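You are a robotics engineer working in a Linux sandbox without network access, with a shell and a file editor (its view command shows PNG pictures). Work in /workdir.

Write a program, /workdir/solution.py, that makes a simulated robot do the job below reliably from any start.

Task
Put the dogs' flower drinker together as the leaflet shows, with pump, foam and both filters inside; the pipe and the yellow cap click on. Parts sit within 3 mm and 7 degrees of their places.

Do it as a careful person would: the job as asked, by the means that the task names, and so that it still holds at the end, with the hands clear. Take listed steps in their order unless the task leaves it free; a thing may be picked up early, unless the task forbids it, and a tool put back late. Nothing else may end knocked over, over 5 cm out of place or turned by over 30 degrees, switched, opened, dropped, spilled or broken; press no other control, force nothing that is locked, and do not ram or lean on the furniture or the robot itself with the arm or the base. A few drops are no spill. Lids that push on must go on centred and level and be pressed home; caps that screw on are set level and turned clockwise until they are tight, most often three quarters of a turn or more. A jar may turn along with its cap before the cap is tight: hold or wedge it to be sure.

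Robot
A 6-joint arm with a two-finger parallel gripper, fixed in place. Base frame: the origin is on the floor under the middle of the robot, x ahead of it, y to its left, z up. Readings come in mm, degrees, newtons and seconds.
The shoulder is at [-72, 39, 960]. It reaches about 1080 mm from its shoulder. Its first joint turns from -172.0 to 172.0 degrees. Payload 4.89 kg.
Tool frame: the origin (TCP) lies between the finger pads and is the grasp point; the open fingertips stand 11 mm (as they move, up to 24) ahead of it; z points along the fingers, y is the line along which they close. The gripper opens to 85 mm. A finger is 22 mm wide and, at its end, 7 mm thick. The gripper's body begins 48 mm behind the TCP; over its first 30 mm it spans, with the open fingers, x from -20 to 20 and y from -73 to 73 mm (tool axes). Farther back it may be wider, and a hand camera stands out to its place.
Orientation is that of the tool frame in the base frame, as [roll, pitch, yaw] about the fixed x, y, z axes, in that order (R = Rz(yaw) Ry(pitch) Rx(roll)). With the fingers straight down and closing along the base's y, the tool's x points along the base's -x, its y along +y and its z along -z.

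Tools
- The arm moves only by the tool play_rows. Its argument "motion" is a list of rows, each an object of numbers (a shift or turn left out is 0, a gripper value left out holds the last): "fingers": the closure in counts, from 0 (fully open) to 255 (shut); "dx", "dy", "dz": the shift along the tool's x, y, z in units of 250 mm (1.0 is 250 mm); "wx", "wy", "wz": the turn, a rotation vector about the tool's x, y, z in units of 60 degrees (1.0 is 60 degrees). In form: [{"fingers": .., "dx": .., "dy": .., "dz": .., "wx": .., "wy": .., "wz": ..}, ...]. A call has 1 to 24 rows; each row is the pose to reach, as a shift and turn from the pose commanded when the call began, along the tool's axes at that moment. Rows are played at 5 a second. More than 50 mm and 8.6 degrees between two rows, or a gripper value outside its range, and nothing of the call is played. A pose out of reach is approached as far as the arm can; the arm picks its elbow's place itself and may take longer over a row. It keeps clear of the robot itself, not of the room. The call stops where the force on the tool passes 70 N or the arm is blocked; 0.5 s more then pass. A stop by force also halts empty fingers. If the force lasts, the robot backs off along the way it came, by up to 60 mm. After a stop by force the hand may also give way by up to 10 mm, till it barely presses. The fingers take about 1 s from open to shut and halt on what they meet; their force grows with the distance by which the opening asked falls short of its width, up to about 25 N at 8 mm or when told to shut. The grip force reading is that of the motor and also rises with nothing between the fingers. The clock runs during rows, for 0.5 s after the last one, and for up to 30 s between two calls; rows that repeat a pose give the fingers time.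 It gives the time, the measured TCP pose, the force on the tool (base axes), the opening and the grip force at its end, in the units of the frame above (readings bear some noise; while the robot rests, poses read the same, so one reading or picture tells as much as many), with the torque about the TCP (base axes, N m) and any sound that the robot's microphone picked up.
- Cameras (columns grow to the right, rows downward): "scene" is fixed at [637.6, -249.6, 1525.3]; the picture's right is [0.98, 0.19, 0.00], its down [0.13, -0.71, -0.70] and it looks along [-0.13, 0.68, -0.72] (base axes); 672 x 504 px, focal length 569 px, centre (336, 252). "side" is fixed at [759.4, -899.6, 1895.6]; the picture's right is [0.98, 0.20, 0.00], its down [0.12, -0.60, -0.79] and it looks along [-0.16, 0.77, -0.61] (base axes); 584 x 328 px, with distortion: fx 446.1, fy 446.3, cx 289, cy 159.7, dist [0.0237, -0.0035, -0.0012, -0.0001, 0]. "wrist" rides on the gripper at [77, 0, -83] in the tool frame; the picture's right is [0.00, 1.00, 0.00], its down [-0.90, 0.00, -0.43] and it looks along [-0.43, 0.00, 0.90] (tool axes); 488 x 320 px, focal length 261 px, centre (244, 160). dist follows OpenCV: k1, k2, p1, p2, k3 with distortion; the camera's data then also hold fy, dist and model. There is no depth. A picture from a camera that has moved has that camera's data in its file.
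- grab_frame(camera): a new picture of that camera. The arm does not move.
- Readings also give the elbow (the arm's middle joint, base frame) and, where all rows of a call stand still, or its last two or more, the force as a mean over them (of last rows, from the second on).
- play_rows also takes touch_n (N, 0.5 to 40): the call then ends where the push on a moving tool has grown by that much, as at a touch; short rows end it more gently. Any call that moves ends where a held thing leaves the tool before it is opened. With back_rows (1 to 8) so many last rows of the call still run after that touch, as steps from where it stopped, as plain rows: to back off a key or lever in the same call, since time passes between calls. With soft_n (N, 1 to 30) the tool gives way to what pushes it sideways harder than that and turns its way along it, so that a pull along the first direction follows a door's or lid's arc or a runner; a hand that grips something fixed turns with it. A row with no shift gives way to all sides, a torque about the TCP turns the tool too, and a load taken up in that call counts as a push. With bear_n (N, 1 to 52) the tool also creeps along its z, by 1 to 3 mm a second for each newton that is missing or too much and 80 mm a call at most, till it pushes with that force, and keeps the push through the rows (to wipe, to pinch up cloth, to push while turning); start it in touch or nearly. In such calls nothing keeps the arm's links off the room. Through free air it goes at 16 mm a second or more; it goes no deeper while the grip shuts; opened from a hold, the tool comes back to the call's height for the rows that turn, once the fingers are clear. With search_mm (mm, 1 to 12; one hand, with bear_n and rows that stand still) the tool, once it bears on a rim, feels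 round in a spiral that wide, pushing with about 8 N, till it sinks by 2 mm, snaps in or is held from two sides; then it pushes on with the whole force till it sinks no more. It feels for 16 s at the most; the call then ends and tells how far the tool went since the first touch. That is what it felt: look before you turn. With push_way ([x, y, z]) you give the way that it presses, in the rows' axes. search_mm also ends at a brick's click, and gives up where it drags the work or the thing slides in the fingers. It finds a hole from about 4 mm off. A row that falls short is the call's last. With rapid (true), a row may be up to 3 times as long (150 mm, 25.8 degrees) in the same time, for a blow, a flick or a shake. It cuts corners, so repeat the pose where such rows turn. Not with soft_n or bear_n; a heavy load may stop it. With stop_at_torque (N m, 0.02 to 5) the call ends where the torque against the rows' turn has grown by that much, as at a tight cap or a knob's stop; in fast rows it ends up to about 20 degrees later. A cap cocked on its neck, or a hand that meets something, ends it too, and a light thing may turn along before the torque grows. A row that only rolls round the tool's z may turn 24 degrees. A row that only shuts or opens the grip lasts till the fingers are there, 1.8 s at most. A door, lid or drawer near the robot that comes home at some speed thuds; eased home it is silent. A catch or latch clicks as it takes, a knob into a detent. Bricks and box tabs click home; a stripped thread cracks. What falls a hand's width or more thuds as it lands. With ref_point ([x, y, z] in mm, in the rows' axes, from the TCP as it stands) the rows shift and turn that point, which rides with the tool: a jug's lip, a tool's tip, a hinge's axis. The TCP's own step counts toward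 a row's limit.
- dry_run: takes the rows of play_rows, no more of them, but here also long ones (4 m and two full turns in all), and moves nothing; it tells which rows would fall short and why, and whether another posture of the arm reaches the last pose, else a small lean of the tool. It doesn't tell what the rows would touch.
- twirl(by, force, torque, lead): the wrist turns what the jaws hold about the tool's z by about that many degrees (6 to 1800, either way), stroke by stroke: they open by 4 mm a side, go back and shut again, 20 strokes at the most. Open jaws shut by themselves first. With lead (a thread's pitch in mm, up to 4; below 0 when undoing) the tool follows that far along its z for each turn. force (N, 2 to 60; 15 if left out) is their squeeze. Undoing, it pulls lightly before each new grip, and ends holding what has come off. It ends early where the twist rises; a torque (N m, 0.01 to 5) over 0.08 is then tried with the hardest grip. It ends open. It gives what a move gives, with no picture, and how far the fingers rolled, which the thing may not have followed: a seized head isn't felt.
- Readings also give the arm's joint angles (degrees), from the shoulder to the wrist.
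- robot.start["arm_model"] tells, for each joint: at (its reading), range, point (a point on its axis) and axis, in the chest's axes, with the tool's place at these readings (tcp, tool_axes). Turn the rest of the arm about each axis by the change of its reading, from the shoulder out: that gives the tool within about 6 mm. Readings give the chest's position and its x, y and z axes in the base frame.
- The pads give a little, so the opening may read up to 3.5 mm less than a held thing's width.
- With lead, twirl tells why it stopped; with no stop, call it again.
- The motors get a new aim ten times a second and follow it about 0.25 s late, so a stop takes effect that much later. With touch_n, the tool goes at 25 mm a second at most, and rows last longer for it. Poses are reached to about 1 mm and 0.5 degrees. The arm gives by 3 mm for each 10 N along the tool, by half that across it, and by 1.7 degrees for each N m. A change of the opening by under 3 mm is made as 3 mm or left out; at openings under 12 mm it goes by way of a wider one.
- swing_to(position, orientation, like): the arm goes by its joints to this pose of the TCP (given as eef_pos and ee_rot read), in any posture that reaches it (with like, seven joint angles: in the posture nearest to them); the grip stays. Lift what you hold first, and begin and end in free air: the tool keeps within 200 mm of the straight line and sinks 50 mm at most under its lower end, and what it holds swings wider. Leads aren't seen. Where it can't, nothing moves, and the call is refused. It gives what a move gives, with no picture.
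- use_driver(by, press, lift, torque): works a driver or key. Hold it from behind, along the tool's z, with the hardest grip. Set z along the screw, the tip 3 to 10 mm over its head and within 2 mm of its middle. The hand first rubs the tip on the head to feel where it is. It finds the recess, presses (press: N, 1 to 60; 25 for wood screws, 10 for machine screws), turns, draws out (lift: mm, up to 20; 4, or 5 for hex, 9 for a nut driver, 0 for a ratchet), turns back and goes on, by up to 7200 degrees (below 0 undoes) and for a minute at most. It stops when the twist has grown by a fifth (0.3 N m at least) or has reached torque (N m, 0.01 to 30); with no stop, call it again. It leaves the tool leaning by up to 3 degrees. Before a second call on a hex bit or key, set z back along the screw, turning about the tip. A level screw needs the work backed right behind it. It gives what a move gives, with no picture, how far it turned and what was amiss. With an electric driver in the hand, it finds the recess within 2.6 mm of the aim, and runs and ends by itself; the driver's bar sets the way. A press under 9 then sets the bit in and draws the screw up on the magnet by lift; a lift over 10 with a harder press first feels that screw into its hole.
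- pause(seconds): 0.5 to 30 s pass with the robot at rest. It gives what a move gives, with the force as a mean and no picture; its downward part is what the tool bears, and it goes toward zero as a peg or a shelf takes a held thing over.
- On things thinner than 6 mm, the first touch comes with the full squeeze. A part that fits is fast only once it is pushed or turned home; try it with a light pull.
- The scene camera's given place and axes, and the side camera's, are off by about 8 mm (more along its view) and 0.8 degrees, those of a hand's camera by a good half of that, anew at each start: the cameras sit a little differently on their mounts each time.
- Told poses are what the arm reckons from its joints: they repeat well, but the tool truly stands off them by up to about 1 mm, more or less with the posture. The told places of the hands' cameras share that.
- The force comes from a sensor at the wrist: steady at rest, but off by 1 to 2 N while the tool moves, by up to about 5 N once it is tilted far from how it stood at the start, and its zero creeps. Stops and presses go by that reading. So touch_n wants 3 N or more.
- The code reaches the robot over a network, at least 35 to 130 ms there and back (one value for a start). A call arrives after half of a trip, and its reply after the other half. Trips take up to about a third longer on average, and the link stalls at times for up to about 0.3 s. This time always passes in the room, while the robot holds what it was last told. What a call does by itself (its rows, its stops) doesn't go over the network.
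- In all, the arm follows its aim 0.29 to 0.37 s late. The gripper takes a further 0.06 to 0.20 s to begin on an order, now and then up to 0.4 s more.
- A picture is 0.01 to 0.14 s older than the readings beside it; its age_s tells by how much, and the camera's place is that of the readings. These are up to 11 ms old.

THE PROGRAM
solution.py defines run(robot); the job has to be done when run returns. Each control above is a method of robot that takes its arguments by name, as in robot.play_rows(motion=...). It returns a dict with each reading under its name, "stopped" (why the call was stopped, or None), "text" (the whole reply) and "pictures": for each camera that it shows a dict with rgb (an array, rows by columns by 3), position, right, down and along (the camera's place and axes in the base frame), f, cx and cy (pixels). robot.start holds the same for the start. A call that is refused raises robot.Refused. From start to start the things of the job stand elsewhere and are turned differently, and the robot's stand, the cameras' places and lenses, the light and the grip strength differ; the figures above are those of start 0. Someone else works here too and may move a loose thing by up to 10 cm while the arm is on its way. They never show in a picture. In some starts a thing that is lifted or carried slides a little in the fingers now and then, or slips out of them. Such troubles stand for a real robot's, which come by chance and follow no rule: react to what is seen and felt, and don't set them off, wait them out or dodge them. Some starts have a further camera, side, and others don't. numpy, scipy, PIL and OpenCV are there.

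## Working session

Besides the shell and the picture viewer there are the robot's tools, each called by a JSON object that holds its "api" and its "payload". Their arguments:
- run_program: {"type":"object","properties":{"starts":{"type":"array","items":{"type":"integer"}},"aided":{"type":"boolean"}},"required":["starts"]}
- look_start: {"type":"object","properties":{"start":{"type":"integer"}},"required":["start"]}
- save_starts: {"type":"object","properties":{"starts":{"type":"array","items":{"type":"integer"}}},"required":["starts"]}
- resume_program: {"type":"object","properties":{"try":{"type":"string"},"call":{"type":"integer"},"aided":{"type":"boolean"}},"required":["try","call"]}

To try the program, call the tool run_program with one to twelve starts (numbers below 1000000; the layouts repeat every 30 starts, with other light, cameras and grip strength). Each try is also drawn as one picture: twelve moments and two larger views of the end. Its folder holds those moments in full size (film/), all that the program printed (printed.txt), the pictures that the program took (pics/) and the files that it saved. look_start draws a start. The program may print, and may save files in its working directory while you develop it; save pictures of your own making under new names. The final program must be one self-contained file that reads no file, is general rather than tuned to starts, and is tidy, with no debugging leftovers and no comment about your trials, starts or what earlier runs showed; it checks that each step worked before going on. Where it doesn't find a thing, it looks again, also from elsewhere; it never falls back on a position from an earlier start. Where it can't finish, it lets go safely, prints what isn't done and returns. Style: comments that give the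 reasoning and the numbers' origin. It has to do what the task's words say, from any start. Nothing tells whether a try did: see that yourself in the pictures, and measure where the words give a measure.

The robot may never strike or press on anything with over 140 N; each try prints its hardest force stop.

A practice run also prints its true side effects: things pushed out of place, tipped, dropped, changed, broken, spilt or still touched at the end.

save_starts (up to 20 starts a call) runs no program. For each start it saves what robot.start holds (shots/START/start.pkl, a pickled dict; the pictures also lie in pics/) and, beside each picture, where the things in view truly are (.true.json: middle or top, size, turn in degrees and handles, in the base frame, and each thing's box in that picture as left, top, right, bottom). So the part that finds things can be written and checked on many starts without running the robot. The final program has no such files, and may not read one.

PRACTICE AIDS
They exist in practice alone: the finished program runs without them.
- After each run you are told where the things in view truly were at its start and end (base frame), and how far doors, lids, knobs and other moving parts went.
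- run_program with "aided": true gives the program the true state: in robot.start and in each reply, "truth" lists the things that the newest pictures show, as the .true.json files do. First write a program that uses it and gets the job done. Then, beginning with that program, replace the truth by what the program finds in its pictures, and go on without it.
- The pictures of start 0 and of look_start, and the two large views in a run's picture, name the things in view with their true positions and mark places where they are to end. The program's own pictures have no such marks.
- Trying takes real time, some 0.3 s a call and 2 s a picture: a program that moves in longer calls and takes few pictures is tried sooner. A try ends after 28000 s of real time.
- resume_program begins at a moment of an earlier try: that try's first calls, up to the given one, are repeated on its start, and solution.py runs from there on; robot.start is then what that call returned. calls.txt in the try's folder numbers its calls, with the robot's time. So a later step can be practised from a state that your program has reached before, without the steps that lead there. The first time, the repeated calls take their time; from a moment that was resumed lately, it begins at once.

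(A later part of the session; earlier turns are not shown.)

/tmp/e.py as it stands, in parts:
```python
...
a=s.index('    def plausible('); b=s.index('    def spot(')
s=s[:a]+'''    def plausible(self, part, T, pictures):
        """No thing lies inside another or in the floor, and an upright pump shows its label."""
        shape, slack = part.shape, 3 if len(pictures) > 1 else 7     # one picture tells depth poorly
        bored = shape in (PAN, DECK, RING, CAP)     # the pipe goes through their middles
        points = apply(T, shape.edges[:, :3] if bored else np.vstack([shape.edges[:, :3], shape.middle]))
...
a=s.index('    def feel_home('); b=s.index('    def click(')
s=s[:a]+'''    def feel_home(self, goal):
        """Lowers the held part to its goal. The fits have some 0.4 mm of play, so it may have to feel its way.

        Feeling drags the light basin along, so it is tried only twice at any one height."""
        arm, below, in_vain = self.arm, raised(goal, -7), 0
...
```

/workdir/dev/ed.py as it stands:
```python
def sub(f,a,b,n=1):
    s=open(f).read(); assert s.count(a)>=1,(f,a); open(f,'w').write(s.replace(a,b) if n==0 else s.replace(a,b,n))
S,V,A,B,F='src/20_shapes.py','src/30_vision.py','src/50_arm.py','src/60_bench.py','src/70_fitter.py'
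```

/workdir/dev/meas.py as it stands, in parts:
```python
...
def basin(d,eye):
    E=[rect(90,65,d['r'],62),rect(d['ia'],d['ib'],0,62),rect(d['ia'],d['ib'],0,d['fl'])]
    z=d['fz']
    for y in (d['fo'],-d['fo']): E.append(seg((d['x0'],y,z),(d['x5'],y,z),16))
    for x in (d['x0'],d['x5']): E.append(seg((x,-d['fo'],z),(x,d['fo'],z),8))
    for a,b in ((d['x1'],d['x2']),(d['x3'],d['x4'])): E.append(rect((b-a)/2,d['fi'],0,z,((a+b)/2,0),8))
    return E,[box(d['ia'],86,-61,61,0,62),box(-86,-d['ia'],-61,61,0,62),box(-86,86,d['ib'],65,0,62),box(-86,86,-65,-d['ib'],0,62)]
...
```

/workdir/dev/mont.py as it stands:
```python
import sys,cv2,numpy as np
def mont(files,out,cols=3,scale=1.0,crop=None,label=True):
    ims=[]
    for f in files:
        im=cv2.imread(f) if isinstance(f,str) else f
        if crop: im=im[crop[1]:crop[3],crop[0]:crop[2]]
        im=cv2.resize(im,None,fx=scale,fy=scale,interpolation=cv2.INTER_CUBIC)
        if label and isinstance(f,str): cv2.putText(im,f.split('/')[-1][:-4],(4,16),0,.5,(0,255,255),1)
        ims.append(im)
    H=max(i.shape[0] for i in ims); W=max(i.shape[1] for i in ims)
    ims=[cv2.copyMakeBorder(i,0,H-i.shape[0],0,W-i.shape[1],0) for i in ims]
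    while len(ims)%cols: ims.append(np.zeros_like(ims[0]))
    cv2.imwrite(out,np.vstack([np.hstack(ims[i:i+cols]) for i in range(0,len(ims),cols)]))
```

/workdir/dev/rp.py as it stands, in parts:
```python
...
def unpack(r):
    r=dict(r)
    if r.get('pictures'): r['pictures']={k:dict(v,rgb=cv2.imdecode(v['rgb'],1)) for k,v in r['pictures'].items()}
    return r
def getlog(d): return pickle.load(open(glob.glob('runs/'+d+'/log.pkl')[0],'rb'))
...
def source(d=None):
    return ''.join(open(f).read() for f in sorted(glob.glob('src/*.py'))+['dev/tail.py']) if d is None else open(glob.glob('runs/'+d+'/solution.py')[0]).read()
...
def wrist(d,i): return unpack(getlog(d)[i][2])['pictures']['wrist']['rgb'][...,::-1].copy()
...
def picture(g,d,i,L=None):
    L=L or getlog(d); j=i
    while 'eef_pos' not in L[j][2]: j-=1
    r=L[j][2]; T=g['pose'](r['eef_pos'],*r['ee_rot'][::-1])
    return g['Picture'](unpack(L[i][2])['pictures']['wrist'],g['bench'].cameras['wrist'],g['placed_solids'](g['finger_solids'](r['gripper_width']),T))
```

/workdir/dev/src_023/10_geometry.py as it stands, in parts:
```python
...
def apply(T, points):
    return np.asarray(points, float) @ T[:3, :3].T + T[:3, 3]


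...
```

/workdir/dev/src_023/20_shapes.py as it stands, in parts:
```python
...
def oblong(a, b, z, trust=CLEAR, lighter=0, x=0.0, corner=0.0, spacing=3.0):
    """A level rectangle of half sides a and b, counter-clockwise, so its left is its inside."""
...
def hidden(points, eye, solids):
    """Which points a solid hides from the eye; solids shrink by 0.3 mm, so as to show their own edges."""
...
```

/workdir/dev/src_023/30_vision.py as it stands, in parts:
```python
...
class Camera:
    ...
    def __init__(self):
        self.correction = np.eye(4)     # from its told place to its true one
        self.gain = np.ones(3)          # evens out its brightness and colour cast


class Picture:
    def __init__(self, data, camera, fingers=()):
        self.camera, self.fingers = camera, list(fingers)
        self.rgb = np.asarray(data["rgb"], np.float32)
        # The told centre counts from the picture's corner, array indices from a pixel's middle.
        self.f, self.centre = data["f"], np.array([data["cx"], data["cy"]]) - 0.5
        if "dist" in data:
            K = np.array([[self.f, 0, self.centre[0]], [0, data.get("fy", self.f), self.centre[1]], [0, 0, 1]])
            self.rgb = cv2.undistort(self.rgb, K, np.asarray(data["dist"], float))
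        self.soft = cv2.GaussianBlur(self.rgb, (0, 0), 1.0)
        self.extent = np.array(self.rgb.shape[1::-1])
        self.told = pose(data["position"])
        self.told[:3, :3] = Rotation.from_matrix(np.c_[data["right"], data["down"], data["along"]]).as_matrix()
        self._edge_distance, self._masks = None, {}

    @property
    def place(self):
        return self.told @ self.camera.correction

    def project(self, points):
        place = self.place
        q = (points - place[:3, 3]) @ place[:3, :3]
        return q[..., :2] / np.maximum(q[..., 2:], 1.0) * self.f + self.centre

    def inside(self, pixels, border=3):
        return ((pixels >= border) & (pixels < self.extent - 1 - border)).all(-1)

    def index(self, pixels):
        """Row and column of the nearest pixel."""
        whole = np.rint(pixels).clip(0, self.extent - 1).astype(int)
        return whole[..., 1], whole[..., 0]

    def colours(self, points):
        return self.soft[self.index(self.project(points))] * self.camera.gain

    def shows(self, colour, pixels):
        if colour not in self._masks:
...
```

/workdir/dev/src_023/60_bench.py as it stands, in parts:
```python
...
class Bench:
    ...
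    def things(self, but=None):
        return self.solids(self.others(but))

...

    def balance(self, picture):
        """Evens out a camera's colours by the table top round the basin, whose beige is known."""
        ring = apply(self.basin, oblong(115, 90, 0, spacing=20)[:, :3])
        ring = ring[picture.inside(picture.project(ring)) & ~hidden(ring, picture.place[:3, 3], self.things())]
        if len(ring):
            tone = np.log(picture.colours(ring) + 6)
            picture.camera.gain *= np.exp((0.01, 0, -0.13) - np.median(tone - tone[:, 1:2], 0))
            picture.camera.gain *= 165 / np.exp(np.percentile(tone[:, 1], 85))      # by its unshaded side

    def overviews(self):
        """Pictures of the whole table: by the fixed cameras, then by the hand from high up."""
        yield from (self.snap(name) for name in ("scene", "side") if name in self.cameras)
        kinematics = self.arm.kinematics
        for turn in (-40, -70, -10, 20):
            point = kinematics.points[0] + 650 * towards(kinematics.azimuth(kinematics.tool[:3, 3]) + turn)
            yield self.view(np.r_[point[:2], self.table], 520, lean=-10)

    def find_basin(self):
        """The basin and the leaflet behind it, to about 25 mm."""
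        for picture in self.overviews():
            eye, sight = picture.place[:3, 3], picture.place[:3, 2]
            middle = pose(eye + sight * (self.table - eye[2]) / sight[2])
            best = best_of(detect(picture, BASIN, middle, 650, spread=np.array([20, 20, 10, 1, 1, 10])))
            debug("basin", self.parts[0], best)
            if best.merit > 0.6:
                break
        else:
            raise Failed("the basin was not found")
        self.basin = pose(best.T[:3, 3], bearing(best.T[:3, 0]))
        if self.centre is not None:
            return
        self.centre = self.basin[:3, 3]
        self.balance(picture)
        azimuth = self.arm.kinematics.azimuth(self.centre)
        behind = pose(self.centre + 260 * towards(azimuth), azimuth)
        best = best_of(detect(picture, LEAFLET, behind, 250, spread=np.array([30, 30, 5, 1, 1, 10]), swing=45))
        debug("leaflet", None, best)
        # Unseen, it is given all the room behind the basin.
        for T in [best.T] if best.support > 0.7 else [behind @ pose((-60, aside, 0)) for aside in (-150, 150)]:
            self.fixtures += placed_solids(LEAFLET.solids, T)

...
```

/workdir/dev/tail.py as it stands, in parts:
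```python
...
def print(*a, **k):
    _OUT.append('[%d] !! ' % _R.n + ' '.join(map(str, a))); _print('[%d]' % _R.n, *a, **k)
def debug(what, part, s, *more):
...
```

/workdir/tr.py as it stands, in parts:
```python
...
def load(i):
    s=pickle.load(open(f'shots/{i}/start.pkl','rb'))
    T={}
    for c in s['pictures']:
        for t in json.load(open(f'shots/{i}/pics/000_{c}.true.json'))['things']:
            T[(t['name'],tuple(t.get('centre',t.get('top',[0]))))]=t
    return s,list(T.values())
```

{"api": "run_program", "payload": {"starts": [30,31,32,33,34,38,39,40], "aided": true}}

```text
start 30: the program ran to its end; ended at 411 s after 221 calls; force stops 0; side effects: none; picture: runs/023_start30/film.png
truly, at the start (base frame, mm): drinker basin middle [589.0, 459.0, 771.0], turned 49.0 degrees; drinker pump middle [213.0, 604.0, 764.0], turned -78.0 degrees; filter foam middle [410.0, 597.0, 759.0], turned 98.0 degrees; filter pan middle [335.0, 728.0, 760.0], turned 51.0 degrees; charcoal filter middle [668.0, 311.0, 751.0], turned -145.0 degrees; charcoal filter middle [671.0, 217.0, 751.0], turned -52.0 degrees; drinking deck middle [822.0, 307.0, 755.0], turned -52.0 degrees; daisy ring middle [745.0, 192.0, 751.0], turned -146.0 degrees; riser pipe middle [478.0, 673.0, 755.0], turned -46.0 degrees; spout cap middle [708.0, 139.0, 752.0], turned -75.0 degrees; drinker parts tray middle [328.0, 652.0, 748.0], turned -44.0 degrees
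truly, at the end (base frame, mm): drinker basin middle [589.0, 459.0, 771.0], turned 49.0 degrees; drinker pump middle [584.0, 453.0, 768.0], turned 50.0 degrees; filter foam middle [551.0, 415.0, 763.0], turned 49.0 degrees; filter pan middle [588.0, 459.0, 810.0], turned 49.0 degrees; charcoal filter middle [620.0, 496.0, 806.0], turned -131.0 degrees; charcoal filter middle [555.0, 421.0, 806.0], turned 49.0 degrees; drinking deck middle [588.0, 458.0, 825.0], turned 49.0 degrees; daisy ring middle [588.0, 459.0, 843.0], turned -129.0 degrees; riser pipe middle [588.0, 459.0, 818.0], turned -111.0 degrees; spout cap middle [588.0, 459.0, 859.0], turned -49.0 degrees; drinker leaflet middle [678.0, 719.0, 873.0], turned -44.0 degrees; drinker parts tray middle [763.0, 261.0, 746.0], turned -52.0 degrees; drinker parts tray middle [328.0, 652.0, 748.0], turned -44.0 degrees
[183] Trying again: the daisy does not sit right.
[221] The drinker is put together.
[221] cpu 51 calls 221

start 31: the program ran to its end; ended at 452 s after 229 calls; force stops 0; side effects: none; picture: runs/023_start31/film.png
truly, at the start (base frame, mm): drinker basin middle [647.0, 409.0, 771.0], turned -95.0 degrees; drinker pump middle [294.0, 528.0, 764.0], turned 51.0 degrees; filter foam middle [354.0, 522.0, 759.0], turned -35.0 degrees; filter pan middle [406.0, 662.0, 760.0], turned -98.0 degrees; charcoal filter middle [709.0, 225.0, 751.0], turned 144.0 degrees; charcoal filter middle [774.0, 171.0, 751.0], turned -169.0 degrees; drinking deck middle [876.0, 239.0, 755.0], turned -46.0 degrees; daisy ring middle [841.0, 102.0, 751.0], turned -46.0 degrees; riser pipe middle [452.0, 490.0, 753.0], turned 46.0 degrees; spout cap middle [723.0, 119.0, 752.0],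 turned -109.0 degrees; drinker parts tray middle [821.0, 187.0, 746.0], turned -46.0 degrees
truly, at the end (base frame, mm): drinker basin middle [645.0, 408.0, 771.0], turned -95.0 degrees; drinker pump middle [646.0, 416.0, 768.0], turned -96.0 degrees; filter foam middle [650.0, 465.0, 763.0], turned -95.0 degrees; filter pan middle [644.0, 407.0, 810.0], turned -95.0 degrees; charcoal filter middle [649.0, 457.0, 806.0], turned -96.0 degrees; charcoal filter middle [640.0, 358.0, 806.0], turned -96.0 degrees; drinking deck middle [645.0, 407.0, 825.0], turned -95.0 degrees; daisy ring middle [645.0, 408.0, 843.0], turned -50.0 degrees; riser pipe middle [645.0, 408.0, 818.0], turned -151.0 degrees; spout cap middle [645.0, 408.0, 859.0], turned -89.0 degrees; drinker leaflet middle [831.0, 600.0, 873.0], turned -41.0 degrees; drinker parts tray middle [821.0, 187.0, 746.0], turned -46.0 degrees; drinker parts tray middle [394.0, 605.0, 748.0], turned -35.0 degrees
[45] Trying again: a move was stopped in row 3: the held thing left the tool; the commanded pose is now the measured one.
[229] The drinker is put together.
[229] cpu 59 calls 229

start 32: the program ran to its end; ended at 398 s after 211 calls; force stops 0; side effects: none; picture: runs/023_start32/film.png
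truly, at the start (base frame, mm): drinker basin middle [629.0, 411.0, 771.0], turned -60.0 degrees; drinker pump middle [320.0, 566.0, 764.0], turned 135.0 degrees; filter foam middle [379.0, 506.0, 759.0], turned 33.0 degrees; filter pan middle [471.0, 662.0, 760.0], turned -42.0 degrees; charcoal filter middle [724.0, 253.0, 751.0], turned -24.0 degrees; charcoal filter middle [757.0, 178.0, 751.0], turned 50.0 degrees; drinking deck middle [893.0, 262.0, 755.0], turned -48.0 degrees; daisy ring middle [854.0, 126.0, 751.0], turned -48.0 degrees; riser pipe middle [442.0, 469.0, 753.0], turned -151.0 degrees; spout cap middle [677.0, 204.0, 752.0], turned -166.0 degrees; drinker parts tray middle [431.0, 618.0, 748.0], turned -42.0 degrees
truly, at the end (base frame, mm): drinker basin middle [629.0, 411.0, 771.0], turned -60.0 degrees; drinker pump middle [625.0, 417.0, 768.0], turned -60.0 degrees; filter foam middle [601.0, 461.0, 763.0], turned 120.0 degrees; filter pan middle [630.0, 410.0, 810.0], turned -60.0 degrees; charcoal filter middle [605.0, 454.0, 806.0], turned 119.0 degrees; charcoal filter middle [655.0, 366.0, 806.0], turned 120.0 degrees; drinking deck middle [630.0, 410.0, 825.0], turned -60.0 degrees; daisy ring middle [629.0, 410.0, 843.0], turned -16.0 degrees; riser pipe middle [629.0, 411.0, 818.0], turned -129.0 degrees; spout cap middle [629.0, 411.0, 859.0], turned -150.0 degrees; drinker leaflet middle [811.0, 714.0, 873.0], turned -34.0 degrees; drinker parts tray middle [837.0, 212.0, 746.0], turned -48.0 degrees; drinker parts tray middle [431.0, 618.0, 748.0], turned -42.0 degrees
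[62] Trying again: the fingers met something at the pipe.
[211] The drinker is put together.
[211] cpu 59 calls 211

start 33: the program ran to its end; ended at 39 s after 13 calls; force stops 0; side effects: none; picture: runs/023_start33/film.png
truly, at the start (base frame, mm): drinker basin middle [555.0, 416.0, 771.0], turned -138.0 degrees; drinker pump middle [248.0, 602.0, 764.0], turned -171.0 degrees; filter foam middle [312.0, 466.0, 759.0], turned -99.0 degrees; filter pan middle [385.0, 626.0, 760.0], turned -45.0 degrees; charcoal filter middle [712.0, 177.0, 751.0], turned -136.0 degrees; charcoal filter middle [628.0, 137.0, 751.0], turned 51.0 degrees; drinking deck middle [796.0, 240.0, 755.0], turned -53.0 degrees; daisy ring middle [745.0, 108.0, 751.0], turned -53.0 degrees; riser pipe middle [393.0, 455.0, 753.0], turned -130.0 degrees; spout cap middle [660.0, 241.0, 752.0], turned -16.0 degrees; drinker parts tray middle [343.0, 583.0, 748.0], turned -45.0 degrees; drinker leaflet middle [674.0, 685.0, 873.0], turned -45.0 degrees; drinker parts tray middle [736.0, 195.0, 746.0], turned -53.0 degrees
truly, at the end (base frame, mm): drinker basin middle [555.0, 416.0, 771.0], turned -138.0 degrees; drinker pump middle [248.0, 602.0, 764.0], turned -171.0 degrees; filter foam middle [312.0, 466.0, 759.0], turned -99.0 degrees; filter pan middle [385.0, 626.0, 760.0], turned -45.0 degrees; charcoal filter middle [712.0, 177.0, 751.0], turned -136.0 degrees; charcoal filter middle [628.0, 137.0, 751.0], turned 51.0 degrees; drinking deck middle [796.0, 240.0, 755.0], turned -53.0 degrees; daisy ring middle [745.0, 108.0, 751.0], turned -53.0 degrees; riser pipe middle [393.0, 455.0, 753.0], turned -130.0 degrees; spout cap middle [660.0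, 241.0, 752.0], turned -16.0 degrees; drinker leaflet middle [674.0, 685.0, 873.0], turned -45.0 degrees; drinker parts tray middle [343.0, 583.0, 748.0], turned -45.0 degrees; drinker parts tray middle [736.0, 195.0, 746.0], turned -53.0 degrees
[3] Looking again: the basin is not where it was.
[5] Looking again: the basin is not where it was.
[8] Looking again: the basin is not where it was.
[10] Looking again: the basin is not where it was.
[13] Looking again: the basin is not where it was.
[13] Giving up: the basin's place could not be measured. Not fitted: foam, pump, pipe, pan, filter, filter, deck, daisy, cap.
[13] cpu 24 calls 13

start 34: the program ran to its end; ended at 442 s after 208 calls; force stops 0; side effects: none; picture: runs/023_start34/film.png
truly, at the start (base frame, mm): drinker basin middle [731.0, 440.0, 771.0], turned -25.0 degrees; drinker pump middle [400.0, 567.0, 764.0], turned -45.0 degrees; filter foam middle [470.0, 513.0, 759.0], turned 47.0 degrees; filter pan middle [562.0, 661.0, 760.0], turned -45.0 degrees; charcoal filter middle [818.0, 265.0, 751.0], turned -142.0 degrees; charcoal filter middle [877.0, 178.0, 751.0], turned 128.0 degrees; drinking deck middle [969.0, 289.0, 755.0], turned -37.0 degrees; daisy ring middle [957.0, 148.0, 751.0], turned -37.0 degrees; riser pipe middle [514.0, 583.0, 753.0], turned 134.0 degrees; spout cap middle [859.0, 116.0, 752.0], turned 73.0 degrees
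truly, at the end (base frame, mm): drinker basin middle [731.0, 440.0, 771.0], turned -25.0 degrees; drinker pump middle [724.0, 444.0, 768.0], turned -25.0 degrees; filter foam middle [679.0, 466.0, 763.0], turned -25.0 degrees; filter pan middle [731.0, 441.0, 810.0], turned -25.0 degrees; charcoal filter middle [777.0, 420.0, 806.0], turned 155.0 degrees; charcoal filter middle [686.0, 462.0, 806.0], turned 154.0 degrees; drinking deck middle [732.0, 442.0, 825.0], turned -24.0 degrees; daisy ring middle [731.0, 442.0, 843.0], turned -24.0 degrees; riser pipe middle [731.0, 441.0, 818.0], turned -155.0 degrees; spout cap middle [731.0, 441.0, 859.0], turned 83.0 degrees; drinker leaflet middle [921.0, 674.0, 873.0], turned -38.0 degrees; drinker parts tray middle [924.0, 229.0, 746.0], turned -37.0 degrees; drinker parts tray middle [520.0, 619.0, 748.0], turned -45.0 degrees
[179] Trying again: the fingers met something at the cap.
[208] The drinker is put together.
[208] cpu 61 calls 208

start 38: the program ran to its end; ended at 411 s after 208 calls; force stops 0; side effects: none; picture: runs/023_start38/film.png
truly, at the start (base frame, mm): drinker basin middle [567.0, 489.0, 771.0], turned -170.0 degrees; drinker pump middle [295.0, 683.0, 764.0], turned 85.0 degrees; filter foam middle [316.0, 596.0, 759.0], turned 46.0 degrees; filter pan middle [410.0, 778.0, 760.0], turned 145.0 degrees; charcoal filter middle [703.0, 303.0, 751.0], turned 169.0 degrees; charcoal filter middle [663.0, 227.0, 751.0], turned 64.0 degrees; drinking deck middle [824.0, 350.0, 755.0], turned -43.0 degrees; daisy ring middle [787.0, 212.0, 751.0], turned -26.0 degrees; riser pipe middle [429.0, 583.0, 753.0], turned -141.0 degrees; spout cap middle [637.0, 333.0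, 752.0], turned -131.0 degrees; drinker parts tray middle [772.0, 296.0, 746.0], turned -43.0 degrees
truly, at the end (base frame, mm): drinker basin middle [567.0, 489.0, 771.0], turned -170.0 degrees; drinker pump middle [574.0, 491.0, 768.0], turned -170.0 degrees; filter foam middle [624.0, 499.0, 763.0], turned 10.0 degrees; filter pan middle [566.0, 488.0, 810.0], turned -170.0 degrees; charcoal filter middle [616.0, 497.0, 806.0], turned -170.0 degrees; charcoal filter middle [517.0, 479.0, 806.0], turned 10.0 degrees; drinking deck middle [567.0, 488.0, 825.0], turned 9.0 degrees; daisy ring middle [567.0, 488.0, 843.0], turned 9.0 degrees; riser pipe middle [566.0, 489.0, 818.0], turned -169.0 degrees; spout cap middle [566.0, 489.0, 859.0], turned -66.0 degrees; drinker leaflet middle [799.0, 725.0, 873.0], turned -49.0 degrees; drinker parts tray middle [772.0, 296.0, 746.0], turned -43.0 degrees; drinker parts tray middle [379.0, 708.0, 748.0], turned -34.0 degrees
[208] The drinker is put together.
[208] cpu 52 calls 208

start 39: the program ran to its end; ended at 396 s after 206 calls; force stops 0; side effects: none; picture: runs/023_start39/film.png
truly, at the start (base frame, mm): drinker basin middle [567.0, 423.0, 771.0], turned -171.0 degrees; drinker pump middle [259.0, 584.0, 764.0], turned -25.0 degrees; filter foam middle [330.0, 494.0, 759.0], turned 137.0 degrees; filter pan middle [368.0, 629.0, 760.0], turned -39.0 degrees; charcoal filter middle [618.0, 193.0, 751.0], turned -50.0 degrees; charcoal filter middle [711.0, 189.0, 751.0], turned -158.0 degrees; drinking deck middle [813.0, 232.0, 755.0], turned -50.0 degrees; daisy ring middle [652.0, 128.0, 751.0], turned 142.0 degrees; riser pipe middle [371.0, 441.0, 753.0], turned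 54.0 degrees; spout cap middle [747.0, 86.0, 752.0], turned -66.0 degrees; drinker parts tray middle [755.0, 184.0, 746.0], turned -50.0 degrees
truly, at the end (base frame, mm): drinker basin middle [567.0, 423.0, 771.0], turned -171.0 degrees; drinker pump middle [575.0, 424.0, 768.0], turned -170.0 degrees; filter foam middle [624.0, 432.0, 763.0], turned 10.0 degrees; filter pan middle [567.0, 422.0, 810.0], turned 9.0 degrees; charcoal filter middle [518.0, 414.0, 806.0], turned 9.0 degrees; charcoal filter middle [617.0, 431.0, 806.0], turned -171.0 degrees; drinking deck middle [567.0, 422.0, 825.0], turned 9.0 degrees; daisy ring middle [567.0, 422.0, 843.0], turned 144.0 degrees; riser pipe middle [567.0, 422.0, 818.0], turned -160.0 degrees; spout cap middle [567.0, 422.0, 859.0], turned -37.0 degrees; drinker leaflet middle [736.0, 600.0, 873.0], turned -45.0 degrees; drinker parts tray middle [330.0, 582.0, 748.0], turned -39.0 degrees; drinker parts tray middle [755.0, 184.0, 746.0], turned -50.0 degrees
[206] The drinker is put together.
[206] cpu 42 calls 206

start 40: the program ran to its end; ended at 385 s after 208 calls; force stops 0; side effects: none; picture: runs/023_start40/film.png
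truly, at the start (base frame, mm): drinker basin middle [561.0, 425.0, 771.0], turned 29.0 degrees; drinker pump middle [332.0, 526.0, 764.0], turned -32.0 degrees; filter foam middle [315.0, 608.0, 759.0], turned -128.0 degrees; filter pan middle [405.0, 665.0, 760.0], turned -37.0 degrees; charcoal filter middle [680.0, 225.0, 751.0], turned -179.0 degrees; charcoal filter middle [759.0, 190.0, 751.0], turned -70.0 degrees; drinking deck middle [838.0, 268.0, 755.0], turned -49.0 degrees; daisy ring middle [798.0, 132.0, 751.0], turned -49.0 degrees; riser pipe middle [367.0, 578.0, 753.0], turned 154.0 degrees; spout cap middle [754.0, 352.0, 752.0], turned 87.0 degrees; drinker parts tray middle [369.0, 617.0, 748.0], turned -37.0 degrees
truly, at the end (base frame, mm): drinker basin middle [561.0, 425.0, 771.0], turned 29.0 degrees; drinker pump middle [555.0, 421.0, 768.0], turned 29.0 degrees; filter foam middle [511.0, 398.0, 763.0], turned -151.0 degrees; filter pan middle [562.0, 425.0, 810.0], turned -151.0 degrees; charcoal filter middle [605.0, 450.0, 806.0], turned -150.0 degrees; charcoal filter middle [518.0, 400.0, 806.0], turned 29.0 degrees; drinking deck middle [562.0, 425.0, 825.0], turned 29.0 degrees; daisy ring middle [561.0, 425.0, 843.0], turned -16.0 degrees; riser pipe middle [562.0, 425.0, 818.0], turned -166.0 degrees; spout cap middle [562.0, 425.0, 859.0], turned 172.0 degrees; drinker leaflet middle [799.0, 632.0, 873.0], turned -51.0 degrees; drinker parts tray middle [369.0, 617.0, 748.0], turned -37.0 degrees; drinker parts tray middle [782.0, 219.0, 746.0], turned -49.0 degrees
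[65] Trying again: a move was stopped in row 9: the held thing left the tool; the commanded pose is now the measured one.
[208] The drinker is put together.
[208] cpu 44 calls 208
```

```bash
cd /workdir && export OMP_NUM_THREADS=1 && cut -c1-170 runs/023_start33/debug.txt | head -20; rm -f v/a.png; python3 - <<'E'
import sys; sys.path[:0]=['dev']
from rp import *
L=getlog('023_start33')
ims=[cv2.resize(unpack(L[1][2])['pictures']['scene']['rgb'][...,::-1],(427,320))]+[wrist('023_start33',i) for i in (3,5,8,10,13)]
mont(ims,'v/a.png',3)
E
```

```text
[1] basin basin m0.91 s0.91 c1.79 v1.00 at [564.6 410.5 775.4] err [ 9.6 -5.5  4.4] tilt 0/0
[1] leaflet  m0.94 s0.94 c1.41 v0.87
[3] calibrate basin m0.20 s0.59 c0.33 v1.00 at [593.6 450.7 764.9] err [38.6 34.7 -6.1] tilt 0/2
[3] !! Looking again: the basin is not where it was.
[5] calibrate basin m0.22 s0.38 c0.60 v1.00 at [564.2 417.4 793.3] err [ 9.2  1.4 22.3] tilt 0/4
[5] !! Looking again: the basin is not where it was.
[6] basin basin m0.90 s0.90 c2.07 v1.00 at [564.2 410.6 775.6] err [ 9.2 -5.4  4.6] tilt 0/1
[8] calibrate basin m0.16 s0.22 c0.72 v1.00 at [563.8 405.8 757.9] err [  8.8 -10.2 -13.1] tilt 0/0
[8] !! Looking again: the basin is not where it was.
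[10] calibrate basin m0.48 s0.92 c0.53 v1.00 at [559.6 411.6 770.6] err [ 4.6 -4.4 -0.4] tilt 0/1
[10] !! Looking again: the basin is not where it was.
[11] basin basin m0.86 s0.86 c2.10 v1.00 at [563.  411.1 776.5] err [ 8.  -4.9  5.5] tilt 0/1
[13] calibrate basin m0.18 s0.25 c0.72 v0.99 at [579.5 363.7 753.4] err [ 24.5 -52.3 -17.6] tilt 0/0
[13] !! Looking again: the basin is not where it was.
[13] !! Giving up: the basin's place could not be measured. Not fitted: foam, pump, pipe, pan, filter, filter, deck, daisy, cap.
[13] !! cpu 24 calls 13
```

View /workdir/v/a.png

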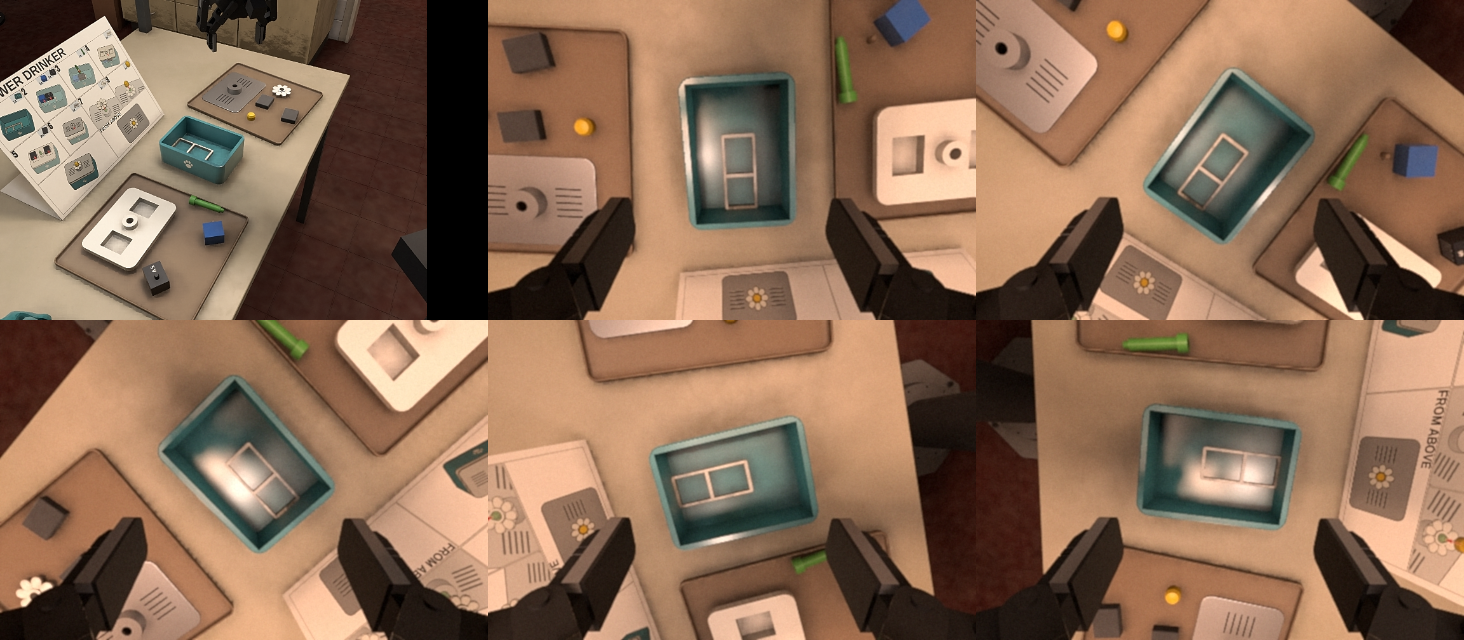

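{"api": "save_starts", "payload": {"starts": [200,201,202,203,204,205,206,207,208,209,210,211,212,213,214,215,216,217,218,219]}}

```text
shots/200: start.pkl, pics/000_scene.true.json, pics/000_wrist.true.json, pics/000_side.true.json
shots/201: start.pkl, pics/000_scene.true.json, pics/000_wrist.true.json, pics/000_side.true.json
shots/202: start.pkl, pics/000_scene.true.json, pics/000_wrist.true.json, pics/000_side.true.json
shots/203: start.pkl, pics/000_scene.true.json, pics/000_wrist.true.json, pics/000_side.true.json
shots/204: start.pkl, pics/000_scene.true.json, pics/000_wrist.true.json, pics/000_side.true.json
shots/205: start.pkl, pics/000_scene.true.json, pics/000_wrist.true.json, pics/000_side.true.json
shots/206: start.pkl, pics/000_scene.true.json, pics/000_wrist.true.json, pics/000_side.true.json
shots/207: start.pkl, pics/000_scene.true.json, pics/000_wrist.true.json, pics/000_side.true.json
shots/208: start.pkl, pics/000_scene.true.json, pics/000_wrist.true.json, pics/000_side.true.json
shots/209: start.pkl, pics/000_scene.true.json, pics/000_wrist.true.json, pics/000_side.true.json
shots/210: start.pkl, pics/000_scene.true.json, pics/000_wrist.true.json, pics/000_side.true.json
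shots/211: start.pkl, pics/000_scene.true.json, pics/000_wrist.true.json, pics/000_side.true.json
shots/212: start.pkl, pics/000_scene.true.json, pics/000_wrist.true.json, pics/000_side.true.json
shots/213: start.pkl, pics/000_scene.true.json, pics/000_wrist.true.json, pics/000_side.true.json
shots/214: start.pkl, pics/000_scene.true.json, pics/000_wrist.true.json, pics/000_side.true.json
shots/215: start.pkl, pics/000_scene.true.json, pics/000_wrist.true.json, pics/000_side.true.json
shots/216: start.pkl, pics/000_scene.true.json, pics/000_wrist.true.json, pics/000_side.true.json
shots/217: start.pkl, pics/000_scene.true.json, pics/000_wrist.true.json, pics/000_side.true.json
shots/218: start.pkl, pics/000_scene.true.json, pics/000_wrist.true.json, pics/000_side.true.json
shots/219: start.pkl, pics/000_scene.true.json, pics/000_wrist.true.json, pics/000_side.true.json
```

{"api": "save_starts", "payload": {"starts": [220,221,222,223,224,225,226,227,228,229,230,231,232,233,234,235,236,237,238,239]}}

```text
shots/220: start.pkl, pics/000_scene.true.json, pics/000_wrist.true.json, pics/000_side.true.json
shots/221: start.pkl, pics/000_scene.true.json, pics/000_wrist.true.json, pics/000_side.true.json
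shots/222: start.pkl, pics/000_scene.true.json, pics/000_wrist.true.json, pics/000_side.true.json
shots/223: start.pkl, pics/000_scene.true.json, pics/000_wrist.true.json, pics/000_side.true.json
shots/224: start.pkl, pics/000_scene.true.json, pics/000_wrist.true.json, pics/000_side.true.json
shots/225: start.pkl, pics/000_scene.true.json, pics/000_wrist.true.json, pics/000_side.true.json
shots/226: start.pkl, pics/000_scene.true.json, pics/000_wrist.true.json, pics/000_side.true.json
shots/227: start.pkl, pics/000_scene.true.json, pics/000_wrist.true.json, pics/000_side.true.json
shots/228: start.pkl, pics/000_scene.true.json, pics/000_wrist.true.json, pics/000_side.true.json
shots/229: start.pkl, pics/000_scene.true.json, pics/000_wrist.true.json, pics/000_side.true.json
shots/230: start.pkl, pics/000_scene.true.json, pics/000_wrist.true.json, pics/000_side.true.json
shots/231: start.pkl, pics/000_scene.true.json, pics/000_wrist.true.json, pics/000_side.true.json
shots/232: start.pkl, pics/000_scene.true.json, pics/000_wrist.true.json, pics/000_side.true.json
shots/233: start.pkl, pics/000_scene.true.json, pics/000_wrist.true.json, pics/000_side.true.json
shots/234: start.pkl, pics/000_scene.true.json, pics/000_wrist.true.json, pics/000_side.true.json
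shots/235: start.pkl, pics/000_scene.true.json, pics/000_wrist.true.json, pics/000_side.true.json
shots/236: start.pkl, pics/000_scene.true.json, pics/000_wrist.true.json, pics/000_side.true.json
shots/237: start.pkl, pics/000_scene.true.json, pics/000_wrist.true.json, pics/000_side.true.json
shots/238: start.pkl, pics/000_scene.true.json, pics/000_wrist.true.json, pics/000_side.true.json
shots/239: start.pkl, pics/000_scene.true.json, pics/000_wrist.true.json, pics/000_side.true.json
```

```bash
cd /workdir && export OMP_NUM_THREADS=1 && cat > /tmp/cast.py <<'E'
import sys,re,os; sys.path[:0]=['dev']
from rp import *
g={}; exec(source().split('# ---- development')[0]+'\ndef debug(*a): pass',g)
def rough(p):
    px=p.soft[::4,::4].reshape(-1,3); px=px[(px[:,1]>np.percentile(px[:,1],65))&(px.max(1)<250)]
    t=np.log(px+6); return np.median(t-t[:,1:2],0), np.percentile(px[:,1],60)
def ring(p,T):
    r=g['apply'](T,g['oblong'](115,90,0,spacing=20)[:,:3]); r=r[p.inside(p.project(r))&~g['hidden'](r,p.place[:3,3],g['placed_solids'](g['BASIN'].solids,T))]
    t=np.log(p.colours(r)+6); return np.median(t-t[:,1:2],0), np.exp(np.percentile(t[:,1],85))
np.set_printoptions(precision=2,sign='+',floatmode='fixed')
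for f in sorted(glob.glob('runs/0[12][0-9]*/debug.txt')):
    d=f.split('/')[1]
    if d<'016' or not os.path.exists('runs/'+d+'/log.pkl'): continue
    L=getlog(d); out=d
    b=[t for t in L[3][2]['truth'] if 'basin' in t['name']][0]; T=g['pose']((*b['centre'][:2],740),b['yaw'])
    for i,c in ((1,'scene'),(3,'wrist')):
        p=g['Picture'](unpack(L[i][2])['pictures'][c],g['Camera']()); a,x=ring(p,T); r,y=rough(p)
        out+=' | %s ring %s %3.0f rough-ring %s %.2f'%(c,a[::2],x,(r-a)[::2],y/x)
    print(out)
E
python3 /tmp/cast.py
```

```text
016_start13 | scene ring [+0.05 -0.16] 185 rough-ring [-0.00 +0.01] 0.97 | wrist ring [+0.08 -0.17] 181 rough-ring [-0.00 -0.01] 0.98
016_start14 | scene ring [+0.08 -0.16] 216 rough-ring [-0.01 +0.03] 0.96 | wrist ring [+0.09 -0.18] 138 rough-ring [-0.02 +0.02] 1.11
016_start5 | scene ring [+0.11 -0.16] 189 rough-ring [+0.00 -0.00] 1.00 | wrist ring [+0.04 -0.16] 167 rough-ring [+0.01 -0.00] 1.00
016_start6 | scene ring [+0.13 -0.20] 167 rough-ring [-0.00 +0.01] 1.03 | wrist ring [+0.11 -0.18] 163 rough-ring [-0.00 +0.00] 1.02
017_start15 | scene ring [+0.11 -0.17] 183 rough-ring [+0.00 +0.01] 1.02 | wrist ring [+0.12 -0.16] 166 rough-ring [-0.01 +0.01] 1.06
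017_start17 | scene ring [+0.07 -0.16] 181 rough-ring [-0.00 +0.00] 1.04 | wrist ring [+0.09 -0.17] 157 rough-ring [-0.00 +0.01] 1.09
017_start18 | scene ring [+0.08 -0.15] 208 rough-ring [-0.00 +0.00] 0.99 | wrist ring [+0.05 -0.13] 184 rough-ring [-0.01 +0.02] 0.98
017_start7 | scene ring [+0.10 -0.19] 171 rough-ring [+0.00 +0.01] 1.11 | wrist ring [+0.09 -0.16] 145 rough-ring [-0.02 +0.04] 1.13
018_start19 | scene ring [+0.10 -0.16] 191 rough-ring [+0.00 +0.01] 0.97 | wrist ring [+0.04 -0.10] 178 rough-ring [+0.00 +0.00] 1.03
018_start20 | scene ring [+0.13 -0.20] 144 rough-ring [-0.00 +0.01] 1.09 | wrist ring [+0.11 -0.17] 173 rough-ring [+0.00 +0.00] 1.12
018_start21 | scene ring [+0.06 -0.17] 235 rough-ring [+0.01 +0.00] 0.97 | wrist ring [+0.07 -0.19] 189 rough-ring [+0.00 +0.00] 1.09
019_start25 | scene ring [+0.07 -0.17] 195 rough-ring [+0.00 +0.01] 0.97 | wrist ring [+0.07 -0.13] 162 rough-ring [+0.00 -0.00] 0.98Traceback (most recent call last):
  File "/tmp/cast.py", line 17, in <module>
    p=g['Picture'](unpack(L[i][2])['pictures'][c],g['Camera']()); a,x=ring(p,T); r,y=rough(p)
                   ~~~~~~~~~~~~~~~~~~~~~~~~~~~^^^
KeyError: 'wrist'
```

```bash
cd /workdir && export OMP_NUM_THREADS=1 && python3 - <<'E'
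import sys; sys.path[:0]=['dev']
from ed import *
sub(V,'''        self.gain = np.ones(3)          # evens''','''        self.gain = None                # evens''')
sub(V,'''        self._edge_distance, self._masks = None, {}
''','''        self._edge_distance, self._masks = None, {}
        if camera.gain is None:     # the brightest third of a picture is mostly table
            self.balance(self.soft[self.soft[..., 1] >= np.percentile(self.soft[..., 1], 65)])

    def balance(self, table):
        """Evens out the camera's colours by pixels of the table top, whose beige is known."""
        tone = np.log(table + 6)
        cast = np.median(tone - tone[:, 1:2], 0) - (0.01, 0, -0.13)
        self.camera.gain = 165 * np.exp(-cast - np.percentile(tone[:, 1], 85))      # 165 where it is not shaded
        self._masks = {}
''')
sub(V,'''    def colours(self, points):
        return self.soft[self.index(self.project(points))] * self.camera.gain

''','')
s=open(B).read()
a=s.index("    def balance(self, picture):"); b=s.index("    def overviews(self):")
s=s[:a]+'''    def balance(self, picture):
        """Sets a camera's colours more exactly, by the table top round the basin."""
        ring = apply(self.basin, oblong(115, 90, 0, spacing=20)[:, :3])
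        pixels = picture.project(ring[~hidden(ring, picture.place[:3, 3], self.things() + picture.fingers)])
        if picture.inside(pixels).sum() > 8:
            picture.balance(picture.soft[picture.index(pixels[picture.inside(pixels)])])

'''+s[b:]
open(B,'w').write(s)
sub(B,'''        self.centre = self.basin[:3, 3]
        self.balance(picture)
''','''        self.centre = self.basin[:3, 3]
''')
E
cat > /tmp/fb.py <<'E'
import sys,re,os,json; sys.path[:0]=['dev']
from rp import *
g={}; exec(source().split('# ---- development')[0]+'\nOUT=[]\ndef debug(w,p,s,*a): OUT.append((w,s))',g)
class R:
    def __init__(s,st): s.start=st
    def grab_frame(s,camera): return s.start
    def play_rows(s,**k): raise g['Failed']('needs hand')
    class Refused(Exception): pass
dirs=sorted(glob.glob('shots/*/start.pkl'),key=lambda f:int(f.split('/')[1]))[int(sys.argv[1])::2]
for f in dirs:
    st=pickle.load(open(f,'rb')); r=R(st); b=g['Bench'](r,g['Arm'](r),[g['Part'](g['BASIN'])]); g['OUT'].clear()
    try: b.find_basin(); msg=''
    except g['Failed'] as e: msg=str(e)
    T=[t for j in glob.glob(f.replace('start.pkl','pics/*.true.json')) for t in (lambda J:J if isinstance(J,list) else J['things'])(json.load(open(j)))]
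    tb=[t for t in T if 'basin' in t['name']]; tl=[t for t in T if 'leaflet' in t['name']]
    lf=[s for w,s in g['OUT'] if w=='leaflet']
    print(f.split('/')[1],' '.join('%s %.2f'%(w[0],s.merit if w=='basin' else s.support) for w,s in g['OUT']),None if b.basin is None or not tb else (b.basin[:2,3]-tb[0]['centre'][:2]).round(),(lf[0].T[:2,3]-tl[0]['centre'][:2]).round() if lf and tl and lf[0].T is not None else '',np.log(b.cameras['scene'].gain/b.cameras['scene'].gain[1])[::2].round(2).tolist(),msg,flush=True)
E
python3 /tmp/fb.py 0 > /tmp/fb0 & python3 /tmp/fb.py 1 > /tmp/fb1; wait; sort -n /tmp/fb0 /tmp/fb1 | awk '{printf "%s;  ", $0; if (NR%2==0) print ""}'
```

```text
0 b 0.99 l 0.99 [-12.   9.]  [-0.0, -0.02] ;  1 b 0.96 l 0.90 [ 8. 15.]  [-0.12, 0.09] ;  
2 b 0.99 l 0.95 [-12.  -4.]  [-0.03, -0.04] ;  3 b 0.96 l 0.97 [1. 4.]  [-0.09, 0.08] ;  
4 b 1.00 l 0.99 [-2. -3.]  [-0.07, 0.02] ;  5 b 0.99 l 0.70 [-4. 18.]  [-0.1, 0.03] ;  
6 b 0.99 l 0.92 [5. 7.]  [-0.11, 0.07] ;  7 b 1.00 l 0.88 [13. 19.]  [-0.1, 0.05] ;  
8 b 1.00 l 0.88 [ 5. 15.]  [-0.05, -0.02] ;  9 b 0.98 l 0.93 [ 8. 11.]  [-0.07, 0.02] ;  
10 b 0.99 l 1.00 [ 10. -14.]  [-0.07, 0.03] ;  11 b 0.99 l 0.87 [-15.   4.]  [-0.06, 0.05] ;  
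12 b 0.94 l 0.89 [ 8. -9.]  [-0.06, 0.02] ;  13 b 0.99 l 0.99 [ 8. -3.]  [-0.03, 0.02] ;  
14 b 0.99 l 0.95 [17.  9.]  [-0.04, -0.02] ;  15 b 0.97 l 0.98 [3. 4.]  [-0.1, 0.04] ;  
16 b 0.92 l 0.98 [ 5. -2.]  [-0.04, 0.03] ;  17 b 1.00 l 0.94 [ 8. 11.]  [-0.06, 0.02] ;  
18 b 0.98 l 0.89 [ 6. 23.]  [-0.07, 0.01] ;  19 b 0.98 l 0.93 [  5. -13.]  [-0.1, 0.02] ;  
20 b 0.98 l 0.95 [8. 1.]  [-0.12, 0.05] ;  21 b 0.99 l 0.97 [25. -0.]  [-0.05, 0.03] ;  
22 b 1.00 l 0.81 [-1. -1.]  [-0.08, 0.04] ;  23 b 0.97 l 0.97 [-16.  15.]  [-0.07, -0.01] ;  
24 b 1.00 l 1.00 [ 6. 17.]  [-0.04, -0.0] ;  25 b 0.97 l 0.84 [ 2. -6.]  [-0.07, 0.02] ;  
26 b 0.98 l 0.94 [14. 13.]  [-0.06, 0.04] ;  27 b 1.00 l 0.97 [ 5. -7.]  [-0.07, 0.03] ;  
28 b 0.99 l 0.90 [ 2. -0.]  [-0.04, 0.0] ;  29 b 0.98 l 0.87 [-9.  5.] [-20. -11.] [-0.08, 0.02] ;  
200 b 0.99 l 1.00 [-4. -1.]  [-0.06, 0.03] ;  201 b 0.97 l 0.89 [-10.   8.]  [-0.09, 0.03] ;  
202 b 1.00 l 1.00 [ 6. 29.]  [-0.07, 0.03] ;  203 b 0.99 l 0.93 [-16.   7.]  [-0.02, -0.01] ;  
204 b 0.99 l 0.88 [-17.  21.]  [0.01, -0.0] ;  205 b 1.00 l 0.78 [ 3. 23.]  [-0.04, 0.01] ;  
206 b 0.99 l 0.81 [-7. 29.]  [-0.09, 0.02] ;  207 b 0.99 l 0.75 [-2. 27.] [-16.  23.] [-0.03, -0.0] ;  
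208 b 0.99 l 0.74 [ 2. 24.]  [-0.07, 0.04] ;  209 b 0.96 l 0.92 [17. -6.]  [-0.05, 0.02] ;  
210 b 1.00 l 0.88 [-4. 14.]  [-0.1, 0.02] ;  211 b 0.99 l 0.99 [ -9. -11.]  [-0.01, -0.07] ;  
212 b 0.99 l 0.97 [-2.  5.]  [-0.1, 0.04] ;  213 b 0.99 l 0.98 [ 6. 11.]  [-0.06, 0.02] ;  
214 b 1.00 l 0.89 [ 7. -9.]  [-0.08, 0.01] ;  215 b 0.98 l 0.86 [8. 1.]  [-0.05, 0.03] ;  
216 b 1.00 l 0.93 [-4.  4.]  [-0.07, 0.01] ;  217 b 0.97 l 0.97 [ 5. 12.]  [-0.08, 0.03] ;  
218 b 0.99 l 0.85 [-10.  15.]  [-0.1, 0.04] ;  219 b 0.99 l 0.89 [ 8. 14.]  [-0.06, 0.0] ;  
220 b 0.98 l 0.89 [ -1. -19.]  [-0.08, -0.0] ;  221 b 0.95 l 0.90 [ 6. 17.]  [-0.08, 0.03] ;  
222 b 0.99 l 0.74 [-33.  11.]  [-0.07, 0.04] ;  223 b 0.98 l 0.91 [-2. 15.]  [-0.09, 0.06] ;  
224 b 1.00 l 0.96 [-14.   8.]  [-0.02, 0.01] ;  225 b 0.99 l 0.88 [4. 4.]  [-0.07, 0.01] ;  
226 b 0.93 l 0.99 [-2. -8.]  [-0.08, 0.04] ;  227 b 1.00 l 1.00 [13. 27.]  [-0.04, -0.0] ;  
228 b 0.93 l 0.89 [11. -3.]  [-0.08, 0.03] ;  229 b 0.98 l 0.89 [14. -3.]  [-0.07, 0.01] ;  
230 b 0.99 l 0.92 [ -3. -15.]  [-0.07, 0.01] ;  231 b 0.95 l 0.95 [7. 2.]  [-0.05, -0.03] ;  
232 b 0.98 l 0.98 [9. 7.]  [-0.07, 0.01] ;  233 b 0.99 l 0.90 [ -4. -13.]  [-0.06, 0.04] ;  
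234 b 0.99 l 0.84 [-10.  -4.]  [-0.09, 0.05] ;  235 b 1.00 l 0.94 [-6.  5.]  [-0.07, -0.0] ;  
236 b 0.99 l 0.97 [9. 5.]  [-0.05, 0.01] ;  237 b 0.96 l 0.96 [-14.   9.] [-32.  -4.] [-0.05, 0.03] ;  
238 b 0.99 l 0.94 [19. -2.]  [-0.04, 0.01] ;  239 b 1.00 l 0.97 [23. -4.]  [-0.06, 0.06] ;  
```

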